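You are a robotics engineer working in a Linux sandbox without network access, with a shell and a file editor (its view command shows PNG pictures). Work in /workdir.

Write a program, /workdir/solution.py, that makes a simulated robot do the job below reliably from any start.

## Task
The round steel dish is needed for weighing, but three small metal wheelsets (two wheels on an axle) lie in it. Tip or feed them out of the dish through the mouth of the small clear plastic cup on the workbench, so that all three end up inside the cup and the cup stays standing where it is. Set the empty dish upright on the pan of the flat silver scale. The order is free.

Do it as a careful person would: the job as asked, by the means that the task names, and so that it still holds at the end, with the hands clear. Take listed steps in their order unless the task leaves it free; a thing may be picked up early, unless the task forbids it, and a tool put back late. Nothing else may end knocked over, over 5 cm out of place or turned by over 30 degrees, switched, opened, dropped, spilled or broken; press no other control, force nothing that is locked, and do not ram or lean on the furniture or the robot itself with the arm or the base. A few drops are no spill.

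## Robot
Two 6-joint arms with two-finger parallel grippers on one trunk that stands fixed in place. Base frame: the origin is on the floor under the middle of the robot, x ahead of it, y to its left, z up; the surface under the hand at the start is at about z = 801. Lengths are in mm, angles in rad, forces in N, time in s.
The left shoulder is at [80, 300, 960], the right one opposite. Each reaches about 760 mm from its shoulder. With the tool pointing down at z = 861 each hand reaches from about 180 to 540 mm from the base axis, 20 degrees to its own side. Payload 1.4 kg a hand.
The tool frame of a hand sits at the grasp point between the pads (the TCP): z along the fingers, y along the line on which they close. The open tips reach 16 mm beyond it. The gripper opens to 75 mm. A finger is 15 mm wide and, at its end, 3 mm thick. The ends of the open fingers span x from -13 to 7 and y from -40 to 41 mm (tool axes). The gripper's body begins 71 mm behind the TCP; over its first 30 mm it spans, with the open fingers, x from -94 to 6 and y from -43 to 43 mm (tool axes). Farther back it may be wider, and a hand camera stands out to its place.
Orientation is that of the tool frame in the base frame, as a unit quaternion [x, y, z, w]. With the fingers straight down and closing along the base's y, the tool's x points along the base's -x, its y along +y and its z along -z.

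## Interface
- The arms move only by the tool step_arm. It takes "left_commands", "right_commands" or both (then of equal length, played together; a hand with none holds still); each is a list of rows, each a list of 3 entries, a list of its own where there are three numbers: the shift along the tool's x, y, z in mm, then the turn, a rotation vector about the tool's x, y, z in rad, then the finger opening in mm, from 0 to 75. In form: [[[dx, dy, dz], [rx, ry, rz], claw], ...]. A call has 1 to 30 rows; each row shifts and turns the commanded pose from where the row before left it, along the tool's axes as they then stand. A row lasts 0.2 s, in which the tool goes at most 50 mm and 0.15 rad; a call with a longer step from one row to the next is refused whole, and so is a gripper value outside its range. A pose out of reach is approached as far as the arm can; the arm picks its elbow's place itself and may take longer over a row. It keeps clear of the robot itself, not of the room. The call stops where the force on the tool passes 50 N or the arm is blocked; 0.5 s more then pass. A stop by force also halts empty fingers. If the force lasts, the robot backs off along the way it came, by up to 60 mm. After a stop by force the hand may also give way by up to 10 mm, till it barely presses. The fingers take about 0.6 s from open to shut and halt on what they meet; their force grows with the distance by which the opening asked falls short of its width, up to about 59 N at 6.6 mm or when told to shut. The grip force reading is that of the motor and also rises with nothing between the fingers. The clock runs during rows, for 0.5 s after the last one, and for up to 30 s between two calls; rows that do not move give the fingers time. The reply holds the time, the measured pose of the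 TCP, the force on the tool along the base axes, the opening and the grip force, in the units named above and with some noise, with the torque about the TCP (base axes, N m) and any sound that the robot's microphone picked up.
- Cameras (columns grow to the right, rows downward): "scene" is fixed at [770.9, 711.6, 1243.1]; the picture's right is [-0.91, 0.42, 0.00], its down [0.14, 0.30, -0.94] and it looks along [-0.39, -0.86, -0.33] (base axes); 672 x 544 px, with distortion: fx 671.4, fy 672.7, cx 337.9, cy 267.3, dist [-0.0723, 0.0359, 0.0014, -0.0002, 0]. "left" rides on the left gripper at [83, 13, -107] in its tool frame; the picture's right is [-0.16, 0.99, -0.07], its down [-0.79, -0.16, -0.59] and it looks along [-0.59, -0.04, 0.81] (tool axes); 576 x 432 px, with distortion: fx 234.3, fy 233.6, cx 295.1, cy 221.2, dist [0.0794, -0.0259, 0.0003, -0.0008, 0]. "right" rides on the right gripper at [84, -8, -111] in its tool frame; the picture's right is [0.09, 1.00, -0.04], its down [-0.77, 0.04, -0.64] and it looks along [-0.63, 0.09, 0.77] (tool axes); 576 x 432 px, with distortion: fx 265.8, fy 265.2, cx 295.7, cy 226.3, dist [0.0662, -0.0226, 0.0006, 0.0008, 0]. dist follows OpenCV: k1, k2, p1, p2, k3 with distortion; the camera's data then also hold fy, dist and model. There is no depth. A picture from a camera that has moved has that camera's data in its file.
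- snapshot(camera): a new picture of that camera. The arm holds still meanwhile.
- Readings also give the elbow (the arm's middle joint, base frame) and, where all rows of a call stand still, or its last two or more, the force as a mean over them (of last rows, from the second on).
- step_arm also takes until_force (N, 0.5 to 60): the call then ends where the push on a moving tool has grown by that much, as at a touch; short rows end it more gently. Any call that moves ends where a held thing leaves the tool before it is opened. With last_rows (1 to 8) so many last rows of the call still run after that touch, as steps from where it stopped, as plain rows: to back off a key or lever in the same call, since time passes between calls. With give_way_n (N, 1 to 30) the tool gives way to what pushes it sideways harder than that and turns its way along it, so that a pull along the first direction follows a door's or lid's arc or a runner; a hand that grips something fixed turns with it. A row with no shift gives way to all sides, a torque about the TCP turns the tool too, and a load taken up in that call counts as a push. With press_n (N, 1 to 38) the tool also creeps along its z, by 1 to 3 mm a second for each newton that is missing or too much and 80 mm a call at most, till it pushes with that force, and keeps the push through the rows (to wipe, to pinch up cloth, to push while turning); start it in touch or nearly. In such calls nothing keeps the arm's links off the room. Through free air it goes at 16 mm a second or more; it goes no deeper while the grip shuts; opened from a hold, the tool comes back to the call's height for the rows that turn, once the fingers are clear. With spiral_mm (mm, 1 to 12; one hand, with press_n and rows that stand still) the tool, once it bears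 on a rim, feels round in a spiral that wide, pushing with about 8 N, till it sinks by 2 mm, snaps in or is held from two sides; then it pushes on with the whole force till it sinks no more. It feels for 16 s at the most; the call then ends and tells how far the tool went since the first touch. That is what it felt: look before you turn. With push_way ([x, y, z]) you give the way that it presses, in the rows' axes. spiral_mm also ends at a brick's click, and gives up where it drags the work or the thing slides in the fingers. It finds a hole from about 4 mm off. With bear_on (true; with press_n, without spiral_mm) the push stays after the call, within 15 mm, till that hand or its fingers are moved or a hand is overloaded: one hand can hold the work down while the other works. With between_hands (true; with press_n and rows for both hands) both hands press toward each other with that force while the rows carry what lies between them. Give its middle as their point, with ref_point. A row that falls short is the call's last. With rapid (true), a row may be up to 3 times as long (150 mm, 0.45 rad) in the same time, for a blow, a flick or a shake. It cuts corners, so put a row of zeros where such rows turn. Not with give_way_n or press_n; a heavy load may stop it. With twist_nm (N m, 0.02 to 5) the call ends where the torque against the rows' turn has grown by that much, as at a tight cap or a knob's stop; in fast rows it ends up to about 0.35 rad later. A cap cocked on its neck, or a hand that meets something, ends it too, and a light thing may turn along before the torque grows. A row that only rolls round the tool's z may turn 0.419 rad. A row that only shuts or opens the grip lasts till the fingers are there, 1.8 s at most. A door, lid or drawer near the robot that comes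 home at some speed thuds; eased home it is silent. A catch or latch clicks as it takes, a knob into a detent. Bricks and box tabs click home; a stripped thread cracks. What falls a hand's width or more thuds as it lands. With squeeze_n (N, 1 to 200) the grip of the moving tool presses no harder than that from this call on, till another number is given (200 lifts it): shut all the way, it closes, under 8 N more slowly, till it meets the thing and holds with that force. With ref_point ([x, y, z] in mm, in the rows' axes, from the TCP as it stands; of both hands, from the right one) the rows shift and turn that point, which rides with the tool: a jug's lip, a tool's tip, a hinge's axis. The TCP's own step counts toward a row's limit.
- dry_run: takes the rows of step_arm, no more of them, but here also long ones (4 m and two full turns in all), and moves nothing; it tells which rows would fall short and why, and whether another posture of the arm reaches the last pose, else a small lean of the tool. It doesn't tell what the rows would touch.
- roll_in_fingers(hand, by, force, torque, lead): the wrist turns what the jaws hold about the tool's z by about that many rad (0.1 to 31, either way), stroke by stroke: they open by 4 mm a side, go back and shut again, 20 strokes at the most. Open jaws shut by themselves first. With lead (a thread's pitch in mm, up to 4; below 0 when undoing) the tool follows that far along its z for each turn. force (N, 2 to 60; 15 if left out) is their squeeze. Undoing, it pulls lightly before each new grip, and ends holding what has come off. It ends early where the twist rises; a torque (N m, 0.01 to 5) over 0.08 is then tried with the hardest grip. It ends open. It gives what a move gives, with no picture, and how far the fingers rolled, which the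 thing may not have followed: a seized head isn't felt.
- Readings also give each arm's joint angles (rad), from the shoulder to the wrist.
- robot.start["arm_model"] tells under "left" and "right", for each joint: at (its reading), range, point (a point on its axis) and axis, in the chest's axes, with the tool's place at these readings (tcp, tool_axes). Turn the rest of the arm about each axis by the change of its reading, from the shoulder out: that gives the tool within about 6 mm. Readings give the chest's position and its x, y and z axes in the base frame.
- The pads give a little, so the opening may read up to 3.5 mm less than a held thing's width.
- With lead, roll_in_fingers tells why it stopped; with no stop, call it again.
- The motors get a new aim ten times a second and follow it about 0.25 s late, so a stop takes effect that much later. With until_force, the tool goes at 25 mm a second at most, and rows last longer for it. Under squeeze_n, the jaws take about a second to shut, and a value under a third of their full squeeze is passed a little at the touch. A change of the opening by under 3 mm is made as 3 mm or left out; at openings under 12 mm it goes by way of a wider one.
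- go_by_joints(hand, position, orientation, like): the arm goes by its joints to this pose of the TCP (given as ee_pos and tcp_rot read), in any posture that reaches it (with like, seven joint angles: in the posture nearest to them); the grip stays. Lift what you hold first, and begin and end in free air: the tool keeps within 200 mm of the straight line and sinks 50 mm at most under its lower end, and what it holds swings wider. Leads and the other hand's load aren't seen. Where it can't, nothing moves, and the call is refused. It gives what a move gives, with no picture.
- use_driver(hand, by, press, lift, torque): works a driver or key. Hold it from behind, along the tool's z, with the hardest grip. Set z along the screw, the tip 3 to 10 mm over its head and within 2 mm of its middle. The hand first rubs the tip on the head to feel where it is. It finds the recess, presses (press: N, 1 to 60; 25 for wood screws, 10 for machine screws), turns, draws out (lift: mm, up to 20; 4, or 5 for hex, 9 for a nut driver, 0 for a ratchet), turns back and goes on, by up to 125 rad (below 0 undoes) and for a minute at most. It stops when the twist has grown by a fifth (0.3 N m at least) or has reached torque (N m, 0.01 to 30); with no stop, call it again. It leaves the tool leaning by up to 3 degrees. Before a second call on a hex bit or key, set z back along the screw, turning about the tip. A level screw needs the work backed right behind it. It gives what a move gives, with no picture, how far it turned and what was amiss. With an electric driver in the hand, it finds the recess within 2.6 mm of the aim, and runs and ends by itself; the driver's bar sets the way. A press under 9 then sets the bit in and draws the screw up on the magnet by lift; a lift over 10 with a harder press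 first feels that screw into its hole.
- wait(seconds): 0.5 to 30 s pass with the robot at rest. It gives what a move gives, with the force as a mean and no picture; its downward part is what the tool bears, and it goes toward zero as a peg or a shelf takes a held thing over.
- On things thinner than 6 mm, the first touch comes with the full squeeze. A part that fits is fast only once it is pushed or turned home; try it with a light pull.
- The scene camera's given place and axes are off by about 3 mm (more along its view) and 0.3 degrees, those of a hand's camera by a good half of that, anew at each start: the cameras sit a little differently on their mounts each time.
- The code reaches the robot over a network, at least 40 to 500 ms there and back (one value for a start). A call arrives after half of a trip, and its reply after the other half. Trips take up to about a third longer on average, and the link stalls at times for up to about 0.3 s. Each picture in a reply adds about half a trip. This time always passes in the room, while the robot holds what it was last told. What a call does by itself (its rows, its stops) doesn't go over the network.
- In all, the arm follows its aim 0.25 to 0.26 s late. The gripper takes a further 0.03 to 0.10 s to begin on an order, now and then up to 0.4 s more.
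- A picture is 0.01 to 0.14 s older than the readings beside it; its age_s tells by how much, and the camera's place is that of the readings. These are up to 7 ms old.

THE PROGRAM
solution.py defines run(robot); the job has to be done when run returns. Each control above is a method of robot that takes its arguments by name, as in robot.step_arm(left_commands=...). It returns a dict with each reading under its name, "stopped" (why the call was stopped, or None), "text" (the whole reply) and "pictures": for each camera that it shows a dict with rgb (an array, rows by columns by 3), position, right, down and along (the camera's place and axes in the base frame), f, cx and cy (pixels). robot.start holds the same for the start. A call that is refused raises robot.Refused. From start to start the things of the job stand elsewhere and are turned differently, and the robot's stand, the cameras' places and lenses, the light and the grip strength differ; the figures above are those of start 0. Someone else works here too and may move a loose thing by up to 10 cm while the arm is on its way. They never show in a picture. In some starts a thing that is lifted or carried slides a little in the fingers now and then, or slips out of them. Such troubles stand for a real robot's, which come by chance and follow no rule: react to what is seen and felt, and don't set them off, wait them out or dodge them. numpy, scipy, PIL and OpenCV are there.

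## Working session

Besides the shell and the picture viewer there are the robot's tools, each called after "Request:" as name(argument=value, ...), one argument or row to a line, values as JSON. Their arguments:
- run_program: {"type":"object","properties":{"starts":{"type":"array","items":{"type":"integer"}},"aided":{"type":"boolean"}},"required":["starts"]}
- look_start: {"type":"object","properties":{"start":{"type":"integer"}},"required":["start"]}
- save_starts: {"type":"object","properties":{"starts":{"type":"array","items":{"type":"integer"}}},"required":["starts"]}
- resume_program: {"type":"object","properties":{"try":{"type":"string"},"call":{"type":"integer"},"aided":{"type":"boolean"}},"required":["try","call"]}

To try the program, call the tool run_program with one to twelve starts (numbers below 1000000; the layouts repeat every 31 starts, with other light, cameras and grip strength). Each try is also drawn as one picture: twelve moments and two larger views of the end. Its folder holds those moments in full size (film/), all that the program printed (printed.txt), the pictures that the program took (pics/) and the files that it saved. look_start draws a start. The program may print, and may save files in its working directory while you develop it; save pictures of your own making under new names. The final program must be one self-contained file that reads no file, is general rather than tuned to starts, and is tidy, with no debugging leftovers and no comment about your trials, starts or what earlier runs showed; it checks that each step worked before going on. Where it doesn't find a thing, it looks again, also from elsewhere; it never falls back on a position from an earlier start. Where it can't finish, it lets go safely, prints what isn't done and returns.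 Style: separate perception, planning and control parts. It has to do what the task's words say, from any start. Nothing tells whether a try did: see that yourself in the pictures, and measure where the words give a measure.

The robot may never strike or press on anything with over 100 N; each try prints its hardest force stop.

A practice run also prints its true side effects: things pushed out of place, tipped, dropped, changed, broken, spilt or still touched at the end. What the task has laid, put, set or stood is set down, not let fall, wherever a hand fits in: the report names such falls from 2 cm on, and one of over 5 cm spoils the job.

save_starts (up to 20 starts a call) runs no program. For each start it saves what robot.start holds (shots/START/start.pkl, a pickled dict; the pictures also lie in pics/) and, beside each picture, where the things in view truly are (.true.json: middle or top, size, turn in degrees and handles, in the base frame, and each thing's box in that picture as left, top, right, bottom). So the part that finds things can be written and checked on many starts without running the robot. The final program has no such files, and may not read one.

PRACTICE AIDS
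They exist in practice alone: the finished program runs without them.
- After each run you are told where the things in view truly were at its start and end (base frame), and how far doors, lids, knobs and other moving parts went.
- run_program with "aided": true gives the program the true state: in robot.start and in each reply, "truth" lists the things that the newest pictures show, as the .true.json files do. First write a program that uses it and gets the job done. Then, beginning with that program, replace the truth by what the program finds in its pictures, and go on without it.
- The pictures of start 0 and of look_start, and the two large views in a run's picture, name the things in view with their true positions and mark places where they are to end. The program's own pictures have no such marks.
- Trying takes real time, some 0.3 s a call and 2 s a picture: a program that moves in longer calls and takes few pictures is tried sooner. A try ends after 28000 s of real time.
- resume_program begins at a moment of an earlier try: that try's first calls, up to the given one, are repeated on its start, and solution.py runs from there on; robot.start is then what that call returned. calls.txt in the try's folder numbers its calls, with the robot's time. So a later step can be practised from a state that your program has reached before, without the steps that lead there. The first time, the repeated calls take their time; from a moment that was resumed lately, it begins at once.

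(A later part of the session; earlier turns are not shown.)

```bash
cd /workdir; ls; ls dev; wc -l src/*.py; cat src/p0.py src/p1.py
```

```text
dev
pics
runs
shots
solution.py
src
src_v1
start0
P.py
base0.py
base1.py
build.sh
cal.py
cam.py
common.py
drop.py
e1.py
e2.py
e3.py
ed.py
hook.py
kin.py
lg.sh
lint.py
mont.py
quiet.py
show.py
sum.py
t1.py
t10.py
t11.py
t12.py
t13.py
t14.py
t15.py
t16.py
t2.py
t3.py
t4.py
t5.py
t6.py
t7.py
t8.py
t9.py
wall.py
ws.py
   45 src/p0.py
  358 src/p1.py
   88 src/p2.py
  260 src/p3.py
  146 src/p4.py
  343 src/p5.py
 1240 total
from contextlib import suppress
from copy import copy
from dataclasses import dataclass, replace
from functools import cached_property
from itertools import chain, product

import cv2
import numpy as np
from scipy.ndimage import gaussian_filter1d
from scipy.spatial.transform import Rotation

NOMINAL_BENCH = 801.0
UP = np.array([0.0, 0.0, 1.0])
TIP = np.array([-1.0, 0.0, 16.0])       # middle of the fingertips, tool frame


def rot(vector):
    return Rotation.from_rotvec(vector).as_matrix()


def rotvec(matrix):
    return Rotation.from_matrix(matrix).as_rotvec()


def heading(angle):
    """Level unit vector(s) at the given angle(s) from the base's x axis."""
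    return np.stack([np.cos(angle), np.sin(angle), np.zeros_like(angle)], -1)


def wrap(angle, period=2 * np.pi):
    return (angle + period / 2) % period - period / 2


def apart(a, b):
    """Level distance between two points."""
    return float(np.hypot(a[0] - b[0], a[1] - b[1]))


def at_height(point, z):
    return np.array([point[0], point[1], z], float)


class Stuck(Exception):
    """The job cannot be taken further."""


# ======================================================================
# Perception
# ======================================================================

EDGE, OUTERMOST_EDGE, LIGHT_LINE, DARK_LINE = range(4)


def sample(image, uv):
    """Bilinear values of an image at pixel positions of shape (rows, columns, 2)."""
    return cv2.remap(image, uv.astype(np.float32), None, cv2.INTER_LINEAR)


def blur(image, sigma):
    return cv2.GaussianBlur(image, (0, 0), sigma)


def level_grid(centre, half, step):
    """Square grid of points round a centre; rows run along y, columns along x."""
    ticks = np.arange(-int(half / step), int(half / step) + 1) * step
    x, y = np.meshgrid(ticks, ticks)
    return np.stack([x, y, 0 * x], -1) + centre


def peaks(score, spacing, count):
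    """Row and column of the highest local maxima."""
    top = (score >= cv2.dilate(score, np.ones((spacing, spacing)))) & (score > 0)
    return sorted(zip(*np.nonzero(top)), key=lambda at: -score[at])[:count]


class View:
    """One picture, its camera model and the part that the gripper leaves free."""

    def __init__(self, picture, hand=None):
        self.origin = np.array(picture["position"], float)
        self.axes = Rotation.from_matrix([picture[k] for k in ("right", "down", "along")]).as_matrix()
        self.focal = np.array([picture["f"], picture.get("fy", picture["f"])])
        self.middle = np.array([picture["cx"], picture["cy"]])
        self.dist = picture.get("dist", np.zeros(5))
        self.colour = np.log(np.asarray(picture["rgb"], np.float32) + 20)
        self.grey = self.colour.mean(2)
        self.free = np.zeros_like(self.grey)
        self.free[3:-3, 3:-3] = 1
        self.on_hand = hand is not None
        self.pivot = self.origin
        if self.on_hand:
            self._hide_gripper(*hand)

    def _hide_gripper(self, position, axes, gap):
        self.pivot = position + axes @ TIP
        hulls = [[(x, y, z) for x in (-94, 10) for y in (-62, 62) for z in (-55, -100)]]
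        for side in (1, -1):
            hulls.append([(x, side * (gap / 2 + y), z)
                          for xs, ys, z in (((-8, 7), (-2, 5), 18), ((-45, 10), (-2, 25), -55))
                          for x in xs for y in ys])
        for hull in hulls:
            self._hide(np.array(hull) @ axes.T + position)

    def _hide(self, points, lean=None):
        corners = self.project(points, lean, limit=np.inf)
        cv2.fillConvexPoly(self.free, cv2.convexHull(corners.astype(np.int32)), 0)

    def without(self, model, pose):
        """This view with a round thing blanked out."""
        other = copy(self)
        other.free = self.free.copy()
        rings = [circle(model.RADIUS + 4, model.HEIGHT, 24, EDGE), circle(model.FOOT_RADIUS + 3, model.FOOT, 24, EDGE)]
        other._hide(pose.place(np.vstack(rings)[:, :3]), pose.lean)
        other.strokes = self.strokes * other.free[..., None]
        return other

    def relative(self, pose, other):
        """Where one thing's foot lies from another's, though each was fitted with a lean of its own."""
        turn = rot([*other.lean, 0]).T @ rot([*pose.lean, 0])
        return turn @ (pose.foot - self.pivot) + self.pivot - other.foot

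    def shows(self, points):
        return sample(self.free, self.project(points)) > 0.5

    def project(self, points, lean=None, limit=3.0):
        """Pixels of points. `lean` is the error in the hand's attitude, about its fingertips."""
        if lean is not None:
            points = (points - self.pivot) @ rot([*lean, 0]).T + self.pivot
        local = (points - self.origin) @ self.axes.T
        depth = np.maximum(local[..., 2], 1)
        x, y = local[..., 0] / depth, local[..., 1] / depth
        k1, k2, p1, p2, k3 = self.dist
        r = np.minimum(x * x + y * y, 3.0)
        gain = np.where(r < limit, 1 + r * (k1 + r * (k2 + r * k3)), 2)
        u = x * gain + 2 * p1 * x * y + p2 * (r + 2 * x * x)
        v = y * gain + 2 * p2 * x * y + p1 * (r + 2 * y * y)
        return np.clip(np.stack([u, v], -1) * self.focal + self.middle, -9000, 9000)

    def normals(self, points, tangents, lean=None):
        """Pixels of curve points and the curve's unit normals in the picture."""
        uv = self.project(points, lean)
        along = self.project(points + 0.5 * tangents, lean) - uv
        along /= np.linalg.norm(along, axis=-1, keepdims=True) + 1e-9
        return uv, along[..., ::-1] * [1, -1]

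    @cached_property
    def strokes(self):
        """Direction of the local contrast as a doubled angle, of length 0 (flat) to 1."""
        smooth = blur(self.grey, 0.8)
        gy, gx = np.gradient(smooth)
        power = blur(gx * gx + gy * gy, 0.8)
        field = blur(np.dstack([gx * gx - gy * gy, 2 * gx * gy]), 0.8)
        return field * (self.free / (power + 2 * self.noise ** 2))[..., None]

    @cached_property
    def noise(self):
        """Brightness slope that grain alone produces."""
        slope = np.hypot(*np.gradient(blur(self.grey, 0.8)))
        lit = (self.free > 0) & (self.grey >= np.median(self.grey))
        return max(float(np.median(slope[lit])), 0.003)


@dataclass
class Pose:
    """Where a thing stands: its foot, its size against the nominal one and its turn."""
    foot: np.ndarray
    size: float = 1.0
    yaw: float = 0.0
    lean: tuple = (0.0, 0.0)
    score: float = 0.0

    def at(self, foot):
        return replace(self, foot=foot)

    def place(self, points):
        return np.asarray(points, float) @ rot(UP * self.yaw).T * self.size + self.foot

    def local(self, points):
        return (points - self.foot) @ rot(UP * self.yaw) / self.size


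def curve(points, tangents, kind, weight):
    """Rows of a model outline: point, tangent, kind of mark and weight."""
    ones = np.ones(len(points))
    return np.column_stack([points, tangents * ones[:, None], kind * ones, weight * ones])


def circle(radius, height, count, kind, weight=1.0, centre=(0, 0)):
    angles = np.arange(count) * 2 * np.pi / count
    return curve(heading(angles) * radius + [*centre, height], heading(angles + np.pi / 2), kind, weight)


class Dish:
    name, pass_mark = "dish", 0.64
    RADIUS, HEIGHT, FLOOR_RADIUS, FLOOR = 76.0, 44.0, 64.6, 14.5
    FOOT_RADIUS, FOOT = 65.0, 11.0
    turns = False

    @classmethod
    def outline(cls, eye):
        floor = circle(cls.FLOOR_RADIUS, cls.FLOOR, 72, OUTERMOST_EDGE)
        sight = eye - floor[:, :3]
        at_rim = floor[:, :2] + sight[:, :2] * (cls.HEIGHT - cls.FLOOR) / sight[:, 2:]
        inside = np.linalg.norm(at_rim, axis=1) < cls.RADIUS - 9
        return np.vstack([circle(cls.RADIUS, cls.HEIGHT, 90, OUTERMOST_EDGE), floor[inside]])

    @classmethod
    def floor(cls, pose):
        return pose.at(pose.place(UP * cls.FLOOR))


class Cup:
    name, pass_mark = "cup", 0.48
    RADIUS, HEIGHT, FOOT_RADIUS, FOOT, TOP_RADIUS = 26.1, 51.3, 19.2, 1.0, 26.6
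    RINGS = (9.7, 19.1, 27.4, 34.7)
    turns = False

    @classmethod
    def outline(cls, eye):
        flare = (cls.TOP_RADIUS - cls.FOOT_RADIUS) / cls.HEIGHT
        bearing = np.arctan2(eye[1], eye[0])
        grazing = (cls.FOOT_RADIUS + flare * eye[2]) / max(np.hypot(*eye[:2]), 1)
        foot = circle(cls.FOOT_RADIUS, 1.0, 32, EDGE, 0.5)
        parts = [circle(cls.RADIUS, cls.HEIGHT, 60, LIGHT_LINE),
                 foot[foot[:, :3] @ heading(bearing) > grazing * cls.FOOT_RADIUS]]
        parts += [circle(cls.FOOT_RADIUS + flare * h, h, 32, DARK_LINE, 0.25) for h in cls.RINGS]
        if grazing < 0.8:
            for side in (1, -1):
                out = heading(bearing + side * np.arccos(grazing))
                points = [out * (cls.FOOT_RADIUS + flare * h) + UP * h for h in cls.RINGS]
                parts.append(curve(points, out * flare + UP, EDGE, 2.0))
        return np.vstack(parts)


class Scale:
    name, pass_mark = "scale", 0.48
    HALF, CORNER, HEIGHT, PAN = np.array([112.6, 87.2]), 21.5, 18.5, 18.5
    DISPLAY, DISPLAY_HALF = (-89.0, 0.0), np.array([12.4, 31.2])
    BUTTON, BUTTON_RADIUS = (-89.3, -57.0), 9.5
    turns = True

    @classmethod
    def outline(cls, eye):
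        parts = [circle(cls.BUTTON_RADIUS, cls.HEIGHT, 16, EDGE, centre=cls.BUTTON)]
        for quarter, signs in enumerate([(1, 1), (-1, 1), (-1, -1), (1, -1)]):
            arc = circle(cls.CORNER, cls.HEIGHT, 24, EDGE, centre=(cls.HALF - cls.CORNER) * signs)
            parts.append(arc[6 * quarter + 1:6 * quarter + 6])
            out, along = heading(quarter * np.pi / 2), heading((quarter + 1) * np.pi / 2)
            for centre, half, cut, step in (((0, 0), cls.HALF, cls.CORNER, 7), (cls.DISPLAY, cls.DISPLAY_HALF, 3, 5)):
                length = abs(along[:2]) @ half - cut
                marks = np.linspace(-length, length, round(2 * length / step) + 1)
                middle = out * (abs(out[:2]) @ half) + [*centre, cls.HEIGHT]
                parts.append(curve(middle + np.outer(marks, along), along, EDGE, 1.0))
        return np.vstack(parts)

    @classmethod
    def pan(cls, pose):
        return replace(pose, foot=pose.place([cls.PAN, 0, cls.HEIGHT]), yaw=0.0)


def trace(view, outline, pose):
    return view.normals(pose.place(outline[:, :3]), outline[:, 3:6] @ rot(UP * pose.yaw).T, pose.lean)


def pattern(normals, weight):
    """Expected strokes, weighted so that a perfect match sums to 1 and plain stripes to 0."""
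    x, y = normals.T
    strokes = np.column_stack([x * x - y * y, 2 * x * y])
    strokes -= weight @ strokes / (weight.sum() + 1e-9)
    return strokes * weight[:, None] / (weight @ (strokes ** 2).sum(1) + 1e-9)


def agreement(view, model, pose):
    """How well the picture's contrast follows the model's outline, from 0 to 1."""
    outline = model.outline(pose.local(view.origin))
    uv, normals = trace(view, outline, pose)
    shown = sample(view.free, uv[None])[0] * outline[:, 7]
    match = np.sum(sample(view.strokes, uv[None])[0] * pattern(normals, shown))
    return float(match * min(shown.sum() / (0.75 * outline[:, 7].sum()), 1))


def candidates(view, model, guess, reach, yaws, count):
    """Slide the outline over the bench round a guess; the places where it fits best."""
    step = 2.0
    cells = int(reach / step)
    rim = int(np.hypot(*model.outline(UP * 500)[:, :2].T).max() * guess.size / step) + 2
    pixel = np.linalg.norm(view.origin - guess.foot) / view.focal[0]
    field = blur(view.strokes, max(1.5 / pixel, 0.6))
    layers, found = {}, []
    for yaw in yaws:
        pose = replace(guess, yaw=yaw)
        outline = model.outline(pose.local(view.origin))
        weights = pattern(trace(view, outline, pose)[1], outline[:, 7])
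        score = np.zeros((2 * cells + 1,) * 2, np.float32)
        for offset, weight in zip(pose.place(outline[:, :3]) - pose.foot, weights.astype(np.float32)):
            height = round(offset[2])
            if height not in layers:
                grid = level_grid(guess.foot + UP * offset[2], (cells + rim) * step, step)
                layers[height] = cv2.split(sample(field, view.project(grid, guess.lean)))
            column, row = np.round(offset[:2] / step).astype(int) + rim
            for layer, part in zip(layers[height], weight):
                score += part * layer[row:row + 2 * cells + 1, column:column + 2 * cells + 1]
        for row, column in peaks(score, 7, count):
            foot = guess.foot + step * np.array([column - cells, row - cells, 0])
            found.append(replace(pose, foot=foot, score=score[row, column]))
    return sorted(found, key=lambda p: -p.score)[:count]


def match_marks(view, outline, pose, window):
    """For each outline point the nearest strong mark across it: pixel, normal and weight."""
    uv, normals = trace(view, outline, pose)
    offsets = np.arange(-2 * window - 3, 2 * window + 3.1, 0.25)
    across = uv[:, None] + offsets[:, None] * normals[:, None]
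    along = normals[:, None, ::-1] * [1, -1]
    profile = sum(sample(view.grey, across + shift * along) for shift in (-1.2, 0, 1.2)) / 3
    slope = 4 * np.gradient(gaussian_filter1d(profile, 3, axis=1), axis=1)
    bend = 8 * np.gradient(gaussian_filter1d(slope, 3, axis=1), axis=1)
    beyond = cv2.dilate(abs(slope), np.uint8([np.arange(-36, 37) < -9])).clip(0)
    response = np.choose(outline[:, 6:7].astype(int), [abs(slope), abs(slope) - 1.2 * beyond, -bend, bend]).clip(0)
    response *= cv2.erode(sample(view.free, across), np.ones((1, 13))) > 0.99
    crest = response >= cv2.dilate(response, np.ones((1, 3)))
    best = np.argmax(np.sqrt(response) * crest * np.exp(-0.5 * (offsets / window) ** 2), axis=1)
    rows = np.arange(len(uv))
    strength = response[rows, best] ** 2
    return across[rows, best], normals, outline[:, 7] * strength / (strength + 4 * view.noise ** 2)


def refine(view, model, start, prior, spread):
    """Fit the outline to the picture. `spread` bounds height, size and lean about the prior."""
    def pack(pose):
        return np.array([*pose.foot, pose.size, pose.yaw, *pose.lean])

    def unpack(values):
        return Pose(values[:3], values[3], values[4], tuple(values[5:]))

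    def pixels(values):
        return view.project(unpack(values).place(outline[:, :3]), values[5:])

    height, size, lean = spread
    turn = 1 if model.turns else 1e-5
    lean = lean if view.on_hand else 1e-5
    firmness = np.array([1e3, 1e3, height, size, turn, lean, lean]) ** -2.0
    nudges = np.array([0.1, 0.1, 0.1, 1e-3, 1e-3, 1e-3, 1e-3])
    values = pack(start)
    for window in (5, 4, 3, 2.5, 2, 1.5, 1.5):
        outline = model.outline(unpack(values).local(view.origin))
        marks, normals, weight = match_marks(view, outline, unpack(values), window)
        here = pixels(values)
        jacobian = np.column_stack([((pixels(values + d) - here) * normals).sum(1) for d in np.diag(nudges)]) / nudges
        miss = ((marks - here) * normals).sum(1)
        change = np.zeros(7)
        for tolerance in (window, window / 2, window / 3):
            trust = 0.5 * weight / (1 + ((miss - jacobian @ change) / tolerance) ** 2)
            change = np.linalg.solve((jacobian.T * trust) @ jacobian + np.diag(firmness),
                                     jacobian.T @ (trust * miss) + firmness * (pack(prior) - values))
        values = values + change
    pose = unpack(values)
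    return replace(pose, score=agreement(view, model, pose))


def best_fit(view, model, starts, guess, spread):
    """Refine the most promising starts and keep the best, allowing for how plausible it is."""
    def merit(pose):
        strain = ((pose.foot[2] - guess.foot[2]) / spread[0]) ** 2
        strain += np.sum(np.subtract(pose.lean, guess.lean) ** 2) / spread[2] ** 2
        return pose.score - 0.01 * strain

    fits = [refine(view, model, start, guess, spread) for start in sorted(starts, key=lambda p: -p.score)[:8]]
    return max(fits, key=merit, default=replace(guess, score=0.0))


def locate(view, model, guess, reach, height=9.0, lean=0.05):
    """Best fit within reach of a guess whose height and lean are that uncertain."""
    def steps(sigma, step):
        return np.arange(-round(1.8 * sigma / step), round(1.8 * sigma / step) + 1) * step

    leans = steps(lean, 0.08) if view.on_hand else [0]
    yaws = guess.yaw + steps(min(reach / 400, 0.3) * model.turns, 0.08)
    starts = [replace(guess, score=1.0)]
    for rise, *tilt in product(steps(height, 9), leans, leans):
        variant = replace(guess, foot=guess.foot + UP * rise, lean=tuple(np.add(guess.lean, tilt)))
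        starts += candidates(view, model, variant, reach, yaws, 2)
    return best_fit(view, model, starts, guess, (height, 1e-4, lean))


def scan(view, model, bench, height=9.0):
    """Best fit anywhere in front of the robot, on a bench of known height and size."""
    yaws = np.arange(-0.8, 0.81, 0.08) if model.turns else [0.0]
    starts = []
    for x, y, rise in product((340, 480, 620), np.arange(-420, 421, 140), (-8, 0, 8) if height > 4 else (0,)):
        tile = Pose(np.array([x, y, bench.foot[2] + rise]), bench.size)
        if view.shows(level_grid(tile.foot, 70, 70)).any():
            starts += candidates(view, model, tile, 74, yaws, 2)
    return best_fit(view, model, starts, Pose(bench.foot, bench.size), (height, 1e-4, 0.05))


def scan_all_sizes(view, model):
    """First sighting. The workplace scales as a whole, which ties a thing's size to its distance."""
    fits = [scan(view, model, Pose(np.array([480, 0, NOMINAL_BENCH * size]), size))
            for size in np.arange(0.88, 1.13, 0.03)]
    pose = max(fits, key=lambda p: p.score)
    ratio = view.origin[2] / (NOMINAL_BENCH * pose.size + view.origin[2] - pose.foot[2])
    return replace(pose, foot=view.origin + ratio * (pose.foot - view.origin), size=ratio * pose.size)
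```

```bash
cd /workdir; cat src/p2.py src/p3.py
```

```text
@dataclass
class Wheelset:
    centre: np.ndarray
    yaw: float
    score: float
    floor: Pose
    RADIUS, HALF_GAUGE = 5.6, 9.0

    def spine(self):
        """Its two wheels and its middle."""
        return self.centre + np.outer([-1, 0, 1], self.HALF_GAUGE * heading(self.yaw))

    def distance(self, other):
        return min(apart(a, b) for a, b in product(self.spine(), other.spine()))


def wheel_kernels(yaw, slant, step):
    """Filters for the left and right half of a wheel's silhouette, seen from a slant."""
    along, across = heading(yaw)[:2], heading(yaw + np.pi / 2)[:2]
    disc = 5.0 * heading(np.linspace(0, 2 * np.pi, 24))[:, :2] @ [across, slant]
    corners = np.vstack([disc + 2 * along, disc - 2 * along]) / step + 16
    shape = np.zeros((33, 33), np.float32)
    cv2.fillConvexPoly(shape, cv2.convexHull((16 * corners).astype(np.int32)), 1, shift=4)
    gy, gx = np.gradient(blur(shape, 0.8))
    length = np.hypot(gx, gy) + 1e-9
    side = level_grid(0, 16, 1)[..., :2] @ across
    return [[part / length * half / (length * half).sum() for part in (gx * gx - gy * gy, 2 * gx * gy)]
            for half in (side > 3, side < -3)]


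def find_wheelsets(view, floor, reach):
    """Wheelsets lying within reach of `floor.foot`: two wheel outlines joined by a dark axle."""
    step = 0.75
    grid = level_grid(UP * Wheelset.RADIUS, reach + 15, step)
    uv = view.project(floor.place(grid), floor.lean)
    grey = blur(sample(view.grey, uv), 0.7)
    usable = cv2.erode(sample(view.free, uv), np.ones((5, 5))) > 0.99
    inside = usable & (np.hypot(grid[..., 0], grid[..., 1]) <= reach)
    if not inside.any():
        return []
    gy, gx = np.gradient(grey, step)
    field = [part * usable / (np.hypot(gx, gy) + 0.025) ** 2 for part in (gx * gx - gy * gy, 2 * gx * gy)]
    damping = usable / (1 + np.hypot(gx, gy) / 0.05)
    xx, yy, xy = (blur(g * damping, 2.6 / step) for g in (gx * gx, gy * gy, gx * gy))
    spots = np.sqrt(((xx + yy) / 2 - 1.04 * np.hypot((xx - yy) / 2, xy)).clip(0))
    spots = (spots - np.median(spots[inside])).clip(0)
    eye = floor.local(view.origin)

    def shifted(image, yaw, along, across=0.0):
        dx, dy, _ = (along * heading(yaw) + across * heading(yaw + np.pi / 2)) / step
        return cv2.warpAffine(image, np.array([[1, 0, -dx], [0, 1, -dy]]), image.shape[::-1])

    yaws = np.radians(np.arange(0, 180, 5))
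    scores = []
    for yaw in yaws:
        halves = [sum(cv2.filter2D(f, -1, k) for f, k in zip(field, kernels)).clip(0)
                  for kernels in wheel_kernels(yaw, eye[:2] / eye[2], step)]
        wheel = np.sqrt(spots) * np.cbrt((halves[0] + 0.05) * (halves[1] + 0.05)) * inside
        one, other = (shifted(wheel, yaw, end * Wheelset.HALF_GAUGE) for end in (1, -1))
        left, middle, right = (np.mean([shifted(grey, yaw, a, b) for a in (-2.5, 0, 2.5)], 0) for b in (-3.5, 0, 3.5))
        axle = ((left + right) / 2 - middle - 0.15 * abs(left - right)).clip(0)
        scores.append(np.sqrt(one * other) * axle / (axle + 0.06))
    best, turn = np.max(scores, 0), np.argmax(scores, 0)
    found = []
    for at in peaks(best, 7, 12):
        wheelset = Wheelset(floor.place(grid[at]), yaws[turn[at]] + floor.yaw, float(best[at]), floor)
        if all(wheelset.distance(other) > 8 for other in found):
            found.append(wheelset)
    return found


def wheelsets_in_dish(view, dish):
    return [w for w in find_wheelsets(view, Dish.floor(dish), Dish.FLOOR_RADIUS - 2) if w.score > 0.033]


def wheelsets_on_bench(view, floor, cup, scale):
    found = find_wheelsets(view.without(Cup, cup), floor, 100)
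    return [w for w in found if w.score > 0.06 and (abs(scale.local(w.centre)[:2]) > Scale.HALF - 10).any()]


def wheelset_between_fingers(view, expected, floor_height):
    """A wheelset seen anew with the fingertips on the floor, whose height is then known by touch."""
    for found in find_wheelsets(view, expected.floor.at(at_height(expected.centre, floor_height)), 22):
        if found.score > 0.04 and apart(found.centre, expected.centre) < 11:
            return found
    return None


# ======================================================================
# Planning
# ======================================================================

FINGERS_DOWN = np.diag([-1.0, 1.0, -1.0])
EYE = np.array([83.0, 0, -123])     # about where a hand's camera sits from the fingertips
WALL_SLOPE = 0.36       # the dish's wall against the upright
WHEEL_OPENING, RIM_OPENING = 25.0, 24.0


class Kinematics:
    """The six working joints of one arm; poses are those of the fingertips."""

    def __init__(self, start, side):
        model = start["arm_model"][side]
        chest, turn = np.array(start["chest position"]), np.array(start["chest axes"])
        self.used = [i for i, axis in enumerate(model["axis"]) if np.linalg.norm(axis) > 0.5]
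        self.rest, self.limits, points, axes = (np.array(model[k])[self.used] for k in ("at", "range", "point", "axis"))
        self.points = points @ turn + chest
        self.axes = axes @ turn / np.linalg.norm(axes, axis=1)[:, None]
        self.tool = Rotation.from_matrix((np.array(model["tool_axes"]) @ turn).T).as_matrix()
        self.tip = np.array(model["tcp"]) @ turn + chest + self.tool @ TIP
        upper_arm, forearm = np.diff(self.points[1:4], axis=0)
        bend = np.arctan2(np.linalg.norm(np.cross(upper_arm, forearm)), upper_arm @ forearm)
        self.limits += [0.015, -0.015]
        self.limits[2, 0] = self.rest[2] - bend + 0.2       # the elbow is never quite straight

    def bearing(self, point):
        """Direction from the shoulder to a point."""
        return np.arctan2(point[1] - self.points[0, 1], point[0] - self.points[0, 0])

    def forward(self, joints):
        """Fingertip position, tool axes and Jacobian."""
        turn, shift, points, axes = np.eye(3), np.zeros(3), [], []
        for point, axis, step in zip(self.points, self.axes, rot(self.axes * (joints - self.rest)[:, None])):
            points.append(turn @ point + shift)
            axes.append(turn @ axis)
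            turn, shift = turn @ step, shift + turn @ (point - step @ point)
        tip = turn @ self.tip + shift
        return tip, turn @ self.tool, np.hstack([np.cross(axes, tip - np.array(points)), axes]).T

    def inverse(self, tip, axes, seed=None):
        """Joint angles for a pose. Where it is out of reach, the attitude gives way before the position."""
        joints = np.array([self.bearing(tip) * self.axes[0, 2], *self.rest[1:]]) if seed is None else seed
        weights = np.array([1, 1, 1, 30, 30, 30])
        for _ in range(30):
            here, turn, jacobian = self.forward(joints)
            miss = np.concatenate([tip - here, rotvec(axes @ turn.T)]) * weights
            jacobian = jacobian * weights[:, None]
            for _ in range(3):
                step = np.linalg.solve(jacobian.T @ jacobian + 4 * np.eye(6), jacobian.T @ miss)
                blocked = np.where(step < 0, joints <= self.limits[:, 0], joints >= self.limits[:, 1])
                jacobian[:, blocked] = 0
            joints = np.clip(joints + step / max(abs(step).max() / 0.3, 1), *self.limits.T)
            if abs(step).max() < 1e-4:
                break
        return joints

    def reaches(self, tip, axes):
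        joints = self.inverse(tip, axes)
        margin = np.minimum(joints - self.limits[:, 0], self.limits[:, 1] - joints)
        return np.linalg.norm(self.forward(joints)[0] - tip) < 0.1 and margin.min() > 0.035 and margin[2] > 0.2

    def rows(self, start, goal, step):
        """Shifts and turns in the tool's axes that turn all joints evenly from start to goal."""
        count = 1
        while True:
            poses = [self.forward(joints)[:2] for joints in np.linspace(start, goal, count + 1)]
            rows = np.array([((tip - axes @ TIP - last) @ last_axes + TIP, rotvec(last_axes.T @ axes))
                             for (last, last_axes), (tip, axes) in zip(poses, poses[1:])])
            excess = (np.linalg.norm(rows, axis=2) / [step, 0.1]).max()
            if excess <= 1:
                return rows.tolist()
            count = int(count * excess) + 1


def attitude(yaw, tilt, roll=0.0):
    """Tool axes with the fingers pointing down, tilted by `tilt` towards the heading `yaw`."""
    return rot(UP * yaw) @ rot([0, -tilt, 0]) @ rot(UP * roll) @ FINGERS_DOWN


def as_read(axes, pose):
    """The tool axes to ask for so that they truly stand like this towards a thing."""
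    return rot([*pose.lean, 0]) @ axes


def viewpoint(kin, tip, roll=0.0):
    """The most upright pose with the fingertips here, or as near to here as the arm gets."""
    bearing = kin.bearing(tip)
    for back, tilt in product(range(0, 600, 25), np.arange(0, 0.9, 0.04)):
        pose = tip - back * heading(bearing), attitude(bearing, tilt, roll)
        if kin.reaches(*pose):
            return pose
    raise Stuck("no place to look from is in reach")


def plan_look(kin, point, height, roll, jaws_open):
    """A pose with the fingertips at a height from which the camera sees a point clear of the fingers."""
    for tilt in np.arange(0, 0.9, 0.04):
        axes = attitude(kin.bearing(point), tilt, roll)
        eye, sight = axes @ EYE, axes @ [-0.45 if jaws_open else -0.34, 0, 1]
        tip = point - eye + sight * (height + eye[2] - point[2]) / sight[2]
        if kin.reaches(tip, axes):
            return tip, axes
    return viewpoint(kin, at_height(point, height), roll)


def finger_points(tip, axes, opening):
    """Points on the outside of the two wedge-shaped fingers."""
    back, side, share = (part.ravel() for part in np.meshgrid(range(0, 70, 6), (1, -1), np.linspace(0, 1, 4)))
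    points = [6 + 0.09 * back - share * (12 + 0.89 * back), side * (opening / 2 + 3 + 0.29 * back), -back]
    return (axes @ points).T + tip


def room_in_dish(points, dish):
    """Least distance of points from the inside of the dish's wall; below 0 when beyond it."""
    x, y, z = dish.local(points).T
    wall = Dish.FLOOR_RADIUS - 1 + (z - Dish.FLOOR) * np.tan(WALL_SLOPE)
    return np.maximum(wall - np.hypot(x, y), z - Dish.HEIGHT).min() * dish.size


def room_beside(points, model, pose):
    """Least distance of points from a round thing that they have to come down beside."""
    x, y, z = pose.local(points).T
    return np.maximum(np.hypot(x, y) - model.RADIUS - 1, z - model.HEIGHT).min() * pose.size


@dataclass
class Pinch:
    """A wheelset and the fingertip pose for taking it."""
    wheelset: Wheelset
    tip: np.ndarray
    axes: np.ndarray

    @property
    def overhang(self):
        """How far its middle lies from the fingertips towards the camera."""
        return (self.wheelset.centre - self.tip)[:2] @ self.axes[:2, 0]

    def following(self, wheelset):
        return Pinch(wheelset, self.tip + wheelset.centre - self.wheelset.centre, self.axes)


def plan_pinch(kin, wheelset, neighbours, dish, cup):
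    """The best way to take a wheelset by one wheel, with the jaws across its axle."""
    floor = wheelset.floor
    in_dish = apart(wheelset.centre, dish.foot) < Dish.FLOOR_RADIUS * dish.size
    others = [part for other in neighbours if other is not wheelset for part in other.spine()]
    options = []
    for flip, skew, tilt in product((0, np.pi), (0, 0.25, -0.25, 0.5, -0.5), np.arange(-0.1, 0.75, 0.1)):
        yaw = wheelset.yaw + flip + skew
        axes, twist = attitude(yaw, tilt), abs(wrap(yaw - kin.bearing(wheelset.centre)))
        if twist > 2.0:
            continue
        for end, aside in product((1, -1), (0, 3, -3, 6, -6)):
            along = heading(wheelset.yaw + flip) * (end * 7 * floor.size + 6 * (tilt - 0.3))
            tip = at_height(wheelset.centre + along + aside * axes[:, 1], floor.foot[2] + 6 * abs(axes[2, 0]))
            points = finger_points(tip, axes, WHEEL_OPENING)
            room = [room_beside(points, Cup, cup) - 4,
                    room_in_dish(points, dish) if in_dish else room_beside(points, Dish, dish),
                    *(np.linalg.norm(points - part, axis=1).min() - 6 for part in others)]
            cost = abs(tilt - 0.2) + 2 * abs(skew) + 0.3 * twist + 0.4 * (end < 0) + 0.1 * abs(aside)
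            if room[0] > -4:
                options.append((cost + 0.25 * sum(max(2 - gap, 0) for gap in room), tip, axes))
    for _, tip, axes in sorted(options, key=lambda option: option[0])[:400]:
        if kin.reaches(tip + 45 * UP, as_read(axes, floor)):
            return Pinch(wheelset, tip, as_read(axes, floor))
    return None


def plan_search(centre):
    """Places on the bench to look at, nearest first."""
    spots = sorted(level_grid(centre, 220, 110).reshape(-1, 3), key=lambda spot: apart(spot, centre))
    return [spot for spot in spots if 270 < spot[0] < 660 and abs(spot[1]) < 440]


def plan_release(kin, cup, overhang):
    """Fingertip pose just inside the cup's mouth, with the fingers and the held wheelset evenly clear of it."""
    tip = cup.place(UP * (Cup.HEIGHT - 8)) + 0.7 * overhang * heading(kin.bearing(cup.foot))
    for tilt in np.arange(0.3, 0.8, 0.04):
        axes = as_read(attitude(kin.bearing(tip), tilt), cup)
        if kin.reaches(tip + 35 * UP, axes):
            return tip, axes
    raise Stuck("the cup is out of reach")


def route_round(start, goal, cup):
    """Places of the dish on the shorter way from start to goal that keeps clear of the cup."""
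    keep = (Dish.RADIUS + Cup.RADIUS) * cup.size + 22
    first, last = (np.arctan2(*(end - cup.foot)[1::-1]) for end in (start, goal))
    leave, enter = (np.arccos(min(keep / apart(end, cup.foot), 1)) for end in (start, goal))
    routes = []
    for sense in (1, -1):
        sweep = sense * (last - first) % (2 * np.pi)
        arc = np.linspace(leave, sweep - enter, 8) if leave < sweep - enter else []
        corners = np.array([start, *(cup.foot + keep * heading(first + sense * a) for a in arc), goal])
        run = np.concatenate([[0], np.cumsum(np.linalg.norm(np.diff(corners[:, :2], axis=0), axis=1))])
        marks = np.linspace(0, run[-1], int(run[-1] / 12) + 2)
        route = np.column_stack([np.interp(marks, run, corners[:, 0]), np.interp(marks, run, corners[:, 1]),
                                 np.linspace(start[2], goal[2], len(marks))])
        towards_edge = min(start[0] - 40, goal[0] - 105) - route[:, 0].min()
        routes.append((run[-1] + 3 * max(towards_edge, 0), route))
    return min(routes, key=lambda option: option[0])[1]


@dataclass
class Hold:
    """The fingertips' pose against the dish's foot, in axes that swing with the arm."""
    offset: np.ndarray
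    axes: np.ndarray

    @classmethod
    def on_rim(cls, size, side, flip, tilt):
        """Astride the wall, at the heading `side` from the dish's middle."""
        down = -(heading(side) * np.sin(WALL_SLOPE) + UP * np.cos(WALL_SLOPE))
        across = flip * (heading(side) * np.cos(WALL_SLOPE) - UP * np.sin(WALL_SLOPE))
        rim = heading(side) * (Dish.RADIUS - 1) + UP * Dish.HEIGHT
        axes = np.column_stack([np.cross(across, down), across, down])
        return cls(size * (rim + 20 * down), axes @ rot([0, -tilt, 0]))

    @classmethod
    def seen(cls, kin, tip, axes, dish):
        back = rot(-UP * kin.bearing(dish.foot))
        return cls(back @ (tip - dish.foot), back @ rot([*dish.lean, 0]).T @ axes)

    def hand(self, kin, dish):
        """The fingertip pose that goes with a pose of the dish."""
        swing = rot(UP * kin.bearing(dish.foot))
        return dish.foot + swing @ self.offset, as_read(swing @ self.axes, dish)

    def dish(self, tip, axes, size):
        """The pose of the dish that goes with a fingertip pose."""
        turn = axes @ self.axes.T
        lean = np.cross(UP, turn @ UP)
        return Pose(tip - rot(-lean) @ turn @ self.offset, size, lean=tuple(lean[:2]))


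def plan_carry(kin, dish, cup, route):
    """A hold on the rim, clear of the cup, with which the arm can follow the whole route."""
    options = product((0, 0.3, -0.3, 0.6, -0.6, 0.9, -0.9), (1, -1), (0.15, 0, 0.3, -0.15, 0.45))
    farthest = max(route, key=lambda foot: apart(foot, kin.points[0]))
    for side, flip, tilt in sorted(options, key=lambda o: abs(o[0]) + 2 * abs(o[2] - 0.15)):
        hold = Hold.on_rim(dish.size, np.pi + side, flip, tilt)
        if room_beside(finger_points(*hold.hand(kin, dish), RIM_OPENING), Cup, cup) < 12:
            continue
        if all(kin.reaches(*hold.hand(kin, dish.at(foot + 45 * UP))) for foot in (farthest, route[0], route[-1])):
            return hold
    return None


def plan_stopover(kin, dish, cup, pan):
    """A place on the bench along the dish's way that lies well within an arm's reach."""
    shoulder = kin.points[0]
    reach = min(apart(dish.foot, shoulder) - 25, 630)
    for foot in route_round(dish.foot, pan.foot, cup):
        if apart(foot, shoulder) < reach and apart(foot, pan.foot) > Dish.RADIUS + np.hypot(*Scale.HALF):
            return dish.at(at_height(foot, dish.foot[2]))
    raise Stuck("the scale's pan is out of reach")
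```

```bash
cd /workdir; cat src/p4.py
```

```text
# ======================================================================
# Control
# ======================================================================

SAFE_HEIGHT = 960.0     # fingertips here clear the job's things on any bench
FRICTION = np.array([0.001, 0.011, 0.009, 0.007, 0, 0])     # how far a turning joint trails its aim


class Arm:
    """Moves one hand by its fingertips. `aim` holds the commanded joints, which the soft arm trails."""

    def __init__(self, robot, side):
        self.robot, self.side, self.reply = robot, side, robot.start
        self.kin = Kinematics(robot.start, side)
        self.outward = 1 if side == "left" else -1
        self.aim, self.sag, self.opening = self.joints, np.zeros(6), 75.0
        self.parked = self.aim_known = self.loaded = False

    @property
    def axes(self):
        return Rotation.from_quat(self.reply[f"{self.side}_tcp_rot"]).as_matrix()

    @property
    def tip(self):
        return self.reply[f"{self.side}_ee_pos"] + self.axes @ TIP

    @property
    def joints(self):
        return self.kin.inverse(self.tip, self.axes, np.array(self.reply[f"{self.side}_joint angles"])[self.kin.used])

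    @property
    def gap(self):
        return self.reply[f"{self.side}_finger_gap"]

    @property
    def holding(self):
        return self.opening == 0 and self.gap > 1

    def view(self):
        picture = self.robot.snapshot(camera=self.side)["pictures"][self.side]
        return View(picture, (self.tip - self.axes @ TIP, self.axes, self.gap))

    def play(self, goal, step=30.0, opening=None, rest=0, **limits):
        """Turn the joints to a goal in rows of at most `step` mm. False if the arm was stopped."""
        self.opening = self.opening if opening is None else float(opening)
        goal = np.clip(goal, *self.kin.limits.T)
        rows = [[*row, self.opening] for row in self.kin.rows(self.aim, goal, step) + [[[0] * 3] * 2] * rest]
        self.aim, self.parked = goal, False
        for first in range(0, len(rows), 30):
            try:
                self.reply = self.robot.step_arm(**{f"{self.side}_commands": rows[first:first + 30]}, **limits)
                failed = self.reply["stopped"] or any("out of reach" in key for key in self.reply)
            except self.robot.Refused:
                failed = True
            if failed:
                self.aim, self.aim_known = self.joints + self.sag, False
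                return False
        return True

    def restate_aim(self):
        """Rows are relative, so at the start and after a stop the robot is told the pose outright."""
        tip, axes, _ = self.kin.forward(self.aim)
        with suppress(self.robot.Refused):
            self.reply = self.robot.go_by_joints(
                hand=self.side, position=(tip - axes @ TIP).tolist(),
                orientation=Rotation.from_matrix(axes).as_quat().tolist(), like=self.reply[f"{self.side}_joint angles"])
            self.aim_known = not self.reply["stopped"]

    def travel(self, tip, axes, step=30.0, opening=None):
        """Go to a pose through free air and come to rest."""
        if not self.aim_known:
            self.restate_aim()
        return self.play(self.kin.inverse(tip, axes), step, opening, rest=1 if opening is None else 2)

    def shift(self, way, **options):
        """Move the aim by a short way."""
        tip, axes, _ = self.kin.forward(self.aim)
        return self.play(self.kin.inverse(tip + way, axes, self.aim), **options)

    def nudge(self, tip, axes, step=10.0):
        """Go to a nearby pose, reckoning from where the hand is rather than from its aim."""
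        here = self.joints
        return self.turn_joints(self.kin.inverse(tip, axes, here) - here, step)

    def trim(self, miss):
        """Take out a small miss, level (x, y) or in space, without the sticky shoulder joint."""
        joints, change = [0, 3, 2][:len(miss)], np.zeros(6)
        change[joints] = np.linalg.pinv(self.kin.forward(self.joints)[2][:len(miss), joints], 0.05) @ miss
        return self.turn_joints(change, 10.0)

    def turn_joints(self, change, step):
        """Turn the joints by so much, each led by its friction and by its sag under a load."""
        here = self.joints
        way, lead = np.sign(change), self.aim - self.sag - here
        lead = np.where((abs(change) > 0.002) & (FRICTION > 0) & (way * lead < FRICTION), way * FRICTION, lead)
        went = self.play(here + change + lead + self.sag, step)
        if self.loaded:
            moved = self.joints - here
            self.sag = np.where(abs(moved) > 0.004, self.aim - self.joints - np.sign(moved) * FRICTION, self.sag)
        return went

    def settle(self, tip, axes, level=1.5, height=4.0):
        """Close in on a pose until the readings are within these bounds. False if they don't get near."""
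        for _ in range(5):
            miss = tip - self.tip
            if abs(miss[2]) < height:
                miss = miss[:2]
            if np.linalg.norm(miss) < level:
                break
            went = self.nudge(tip, axes) if np.linalg.norm(miss) > 8 else self.trim(miss)
            if not went or np.linalg.norm(self.kin.forward(self.aim - self.sag)[0] - self.tip) > 24:
                break
        return apart(tip, self.tip) < level + 3 and abs(tip[2] - self.tip[2]) < height + 3

    def touch_down(self, expected, leeway=12.0):
        """Sink in small steps until the hand no longer follows. False if nothing was met."""
        heights = [self.tip[2]]
        while heights[-1] > expected - leeway and len(heights) < 40:
            if not self.nudge(self.tip - 2.5 * UP, self.axes):
                return True
            heights.append(self.tip[2])
            patience = 2 if heights[-1] < expected + 2 else 4
            if len(heights) > patience and heights[-1 - patience] - heights[-1] < 0.8 * patience:
                return True
        return False

    def let_go(self, opening):
        """Take the strain out of the arm, open, and draw the fingers back."""
        self.loaded, self.sag = False, np.zeros(6)
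        self.play(self.joints, step=4)
        self.play(self.aim, opening=opening, rest=3)
        self.shift(12 * UP - 30 * self.axes[:, 2], step=10)

    def rise(self, height):
        if self.tip[2] < height - 3:
            self.shift((height + 7 - self.kin.forward(self.aim)[0][2]) * UP, step=15)

    def from_shoulder(self, radius, angle, height):
        return at_height(self.kin.points[0] + radius * heading(self.outward * angle), height)

    def park(self):
        if not self.parked:
            self.rise(min(self.tip[2] + 80, SAFE_HEIGHT))
            self.parked = self.travel(*viewpoint(self.kin, self.from_shoulder(230, 0.5, 980)))
```

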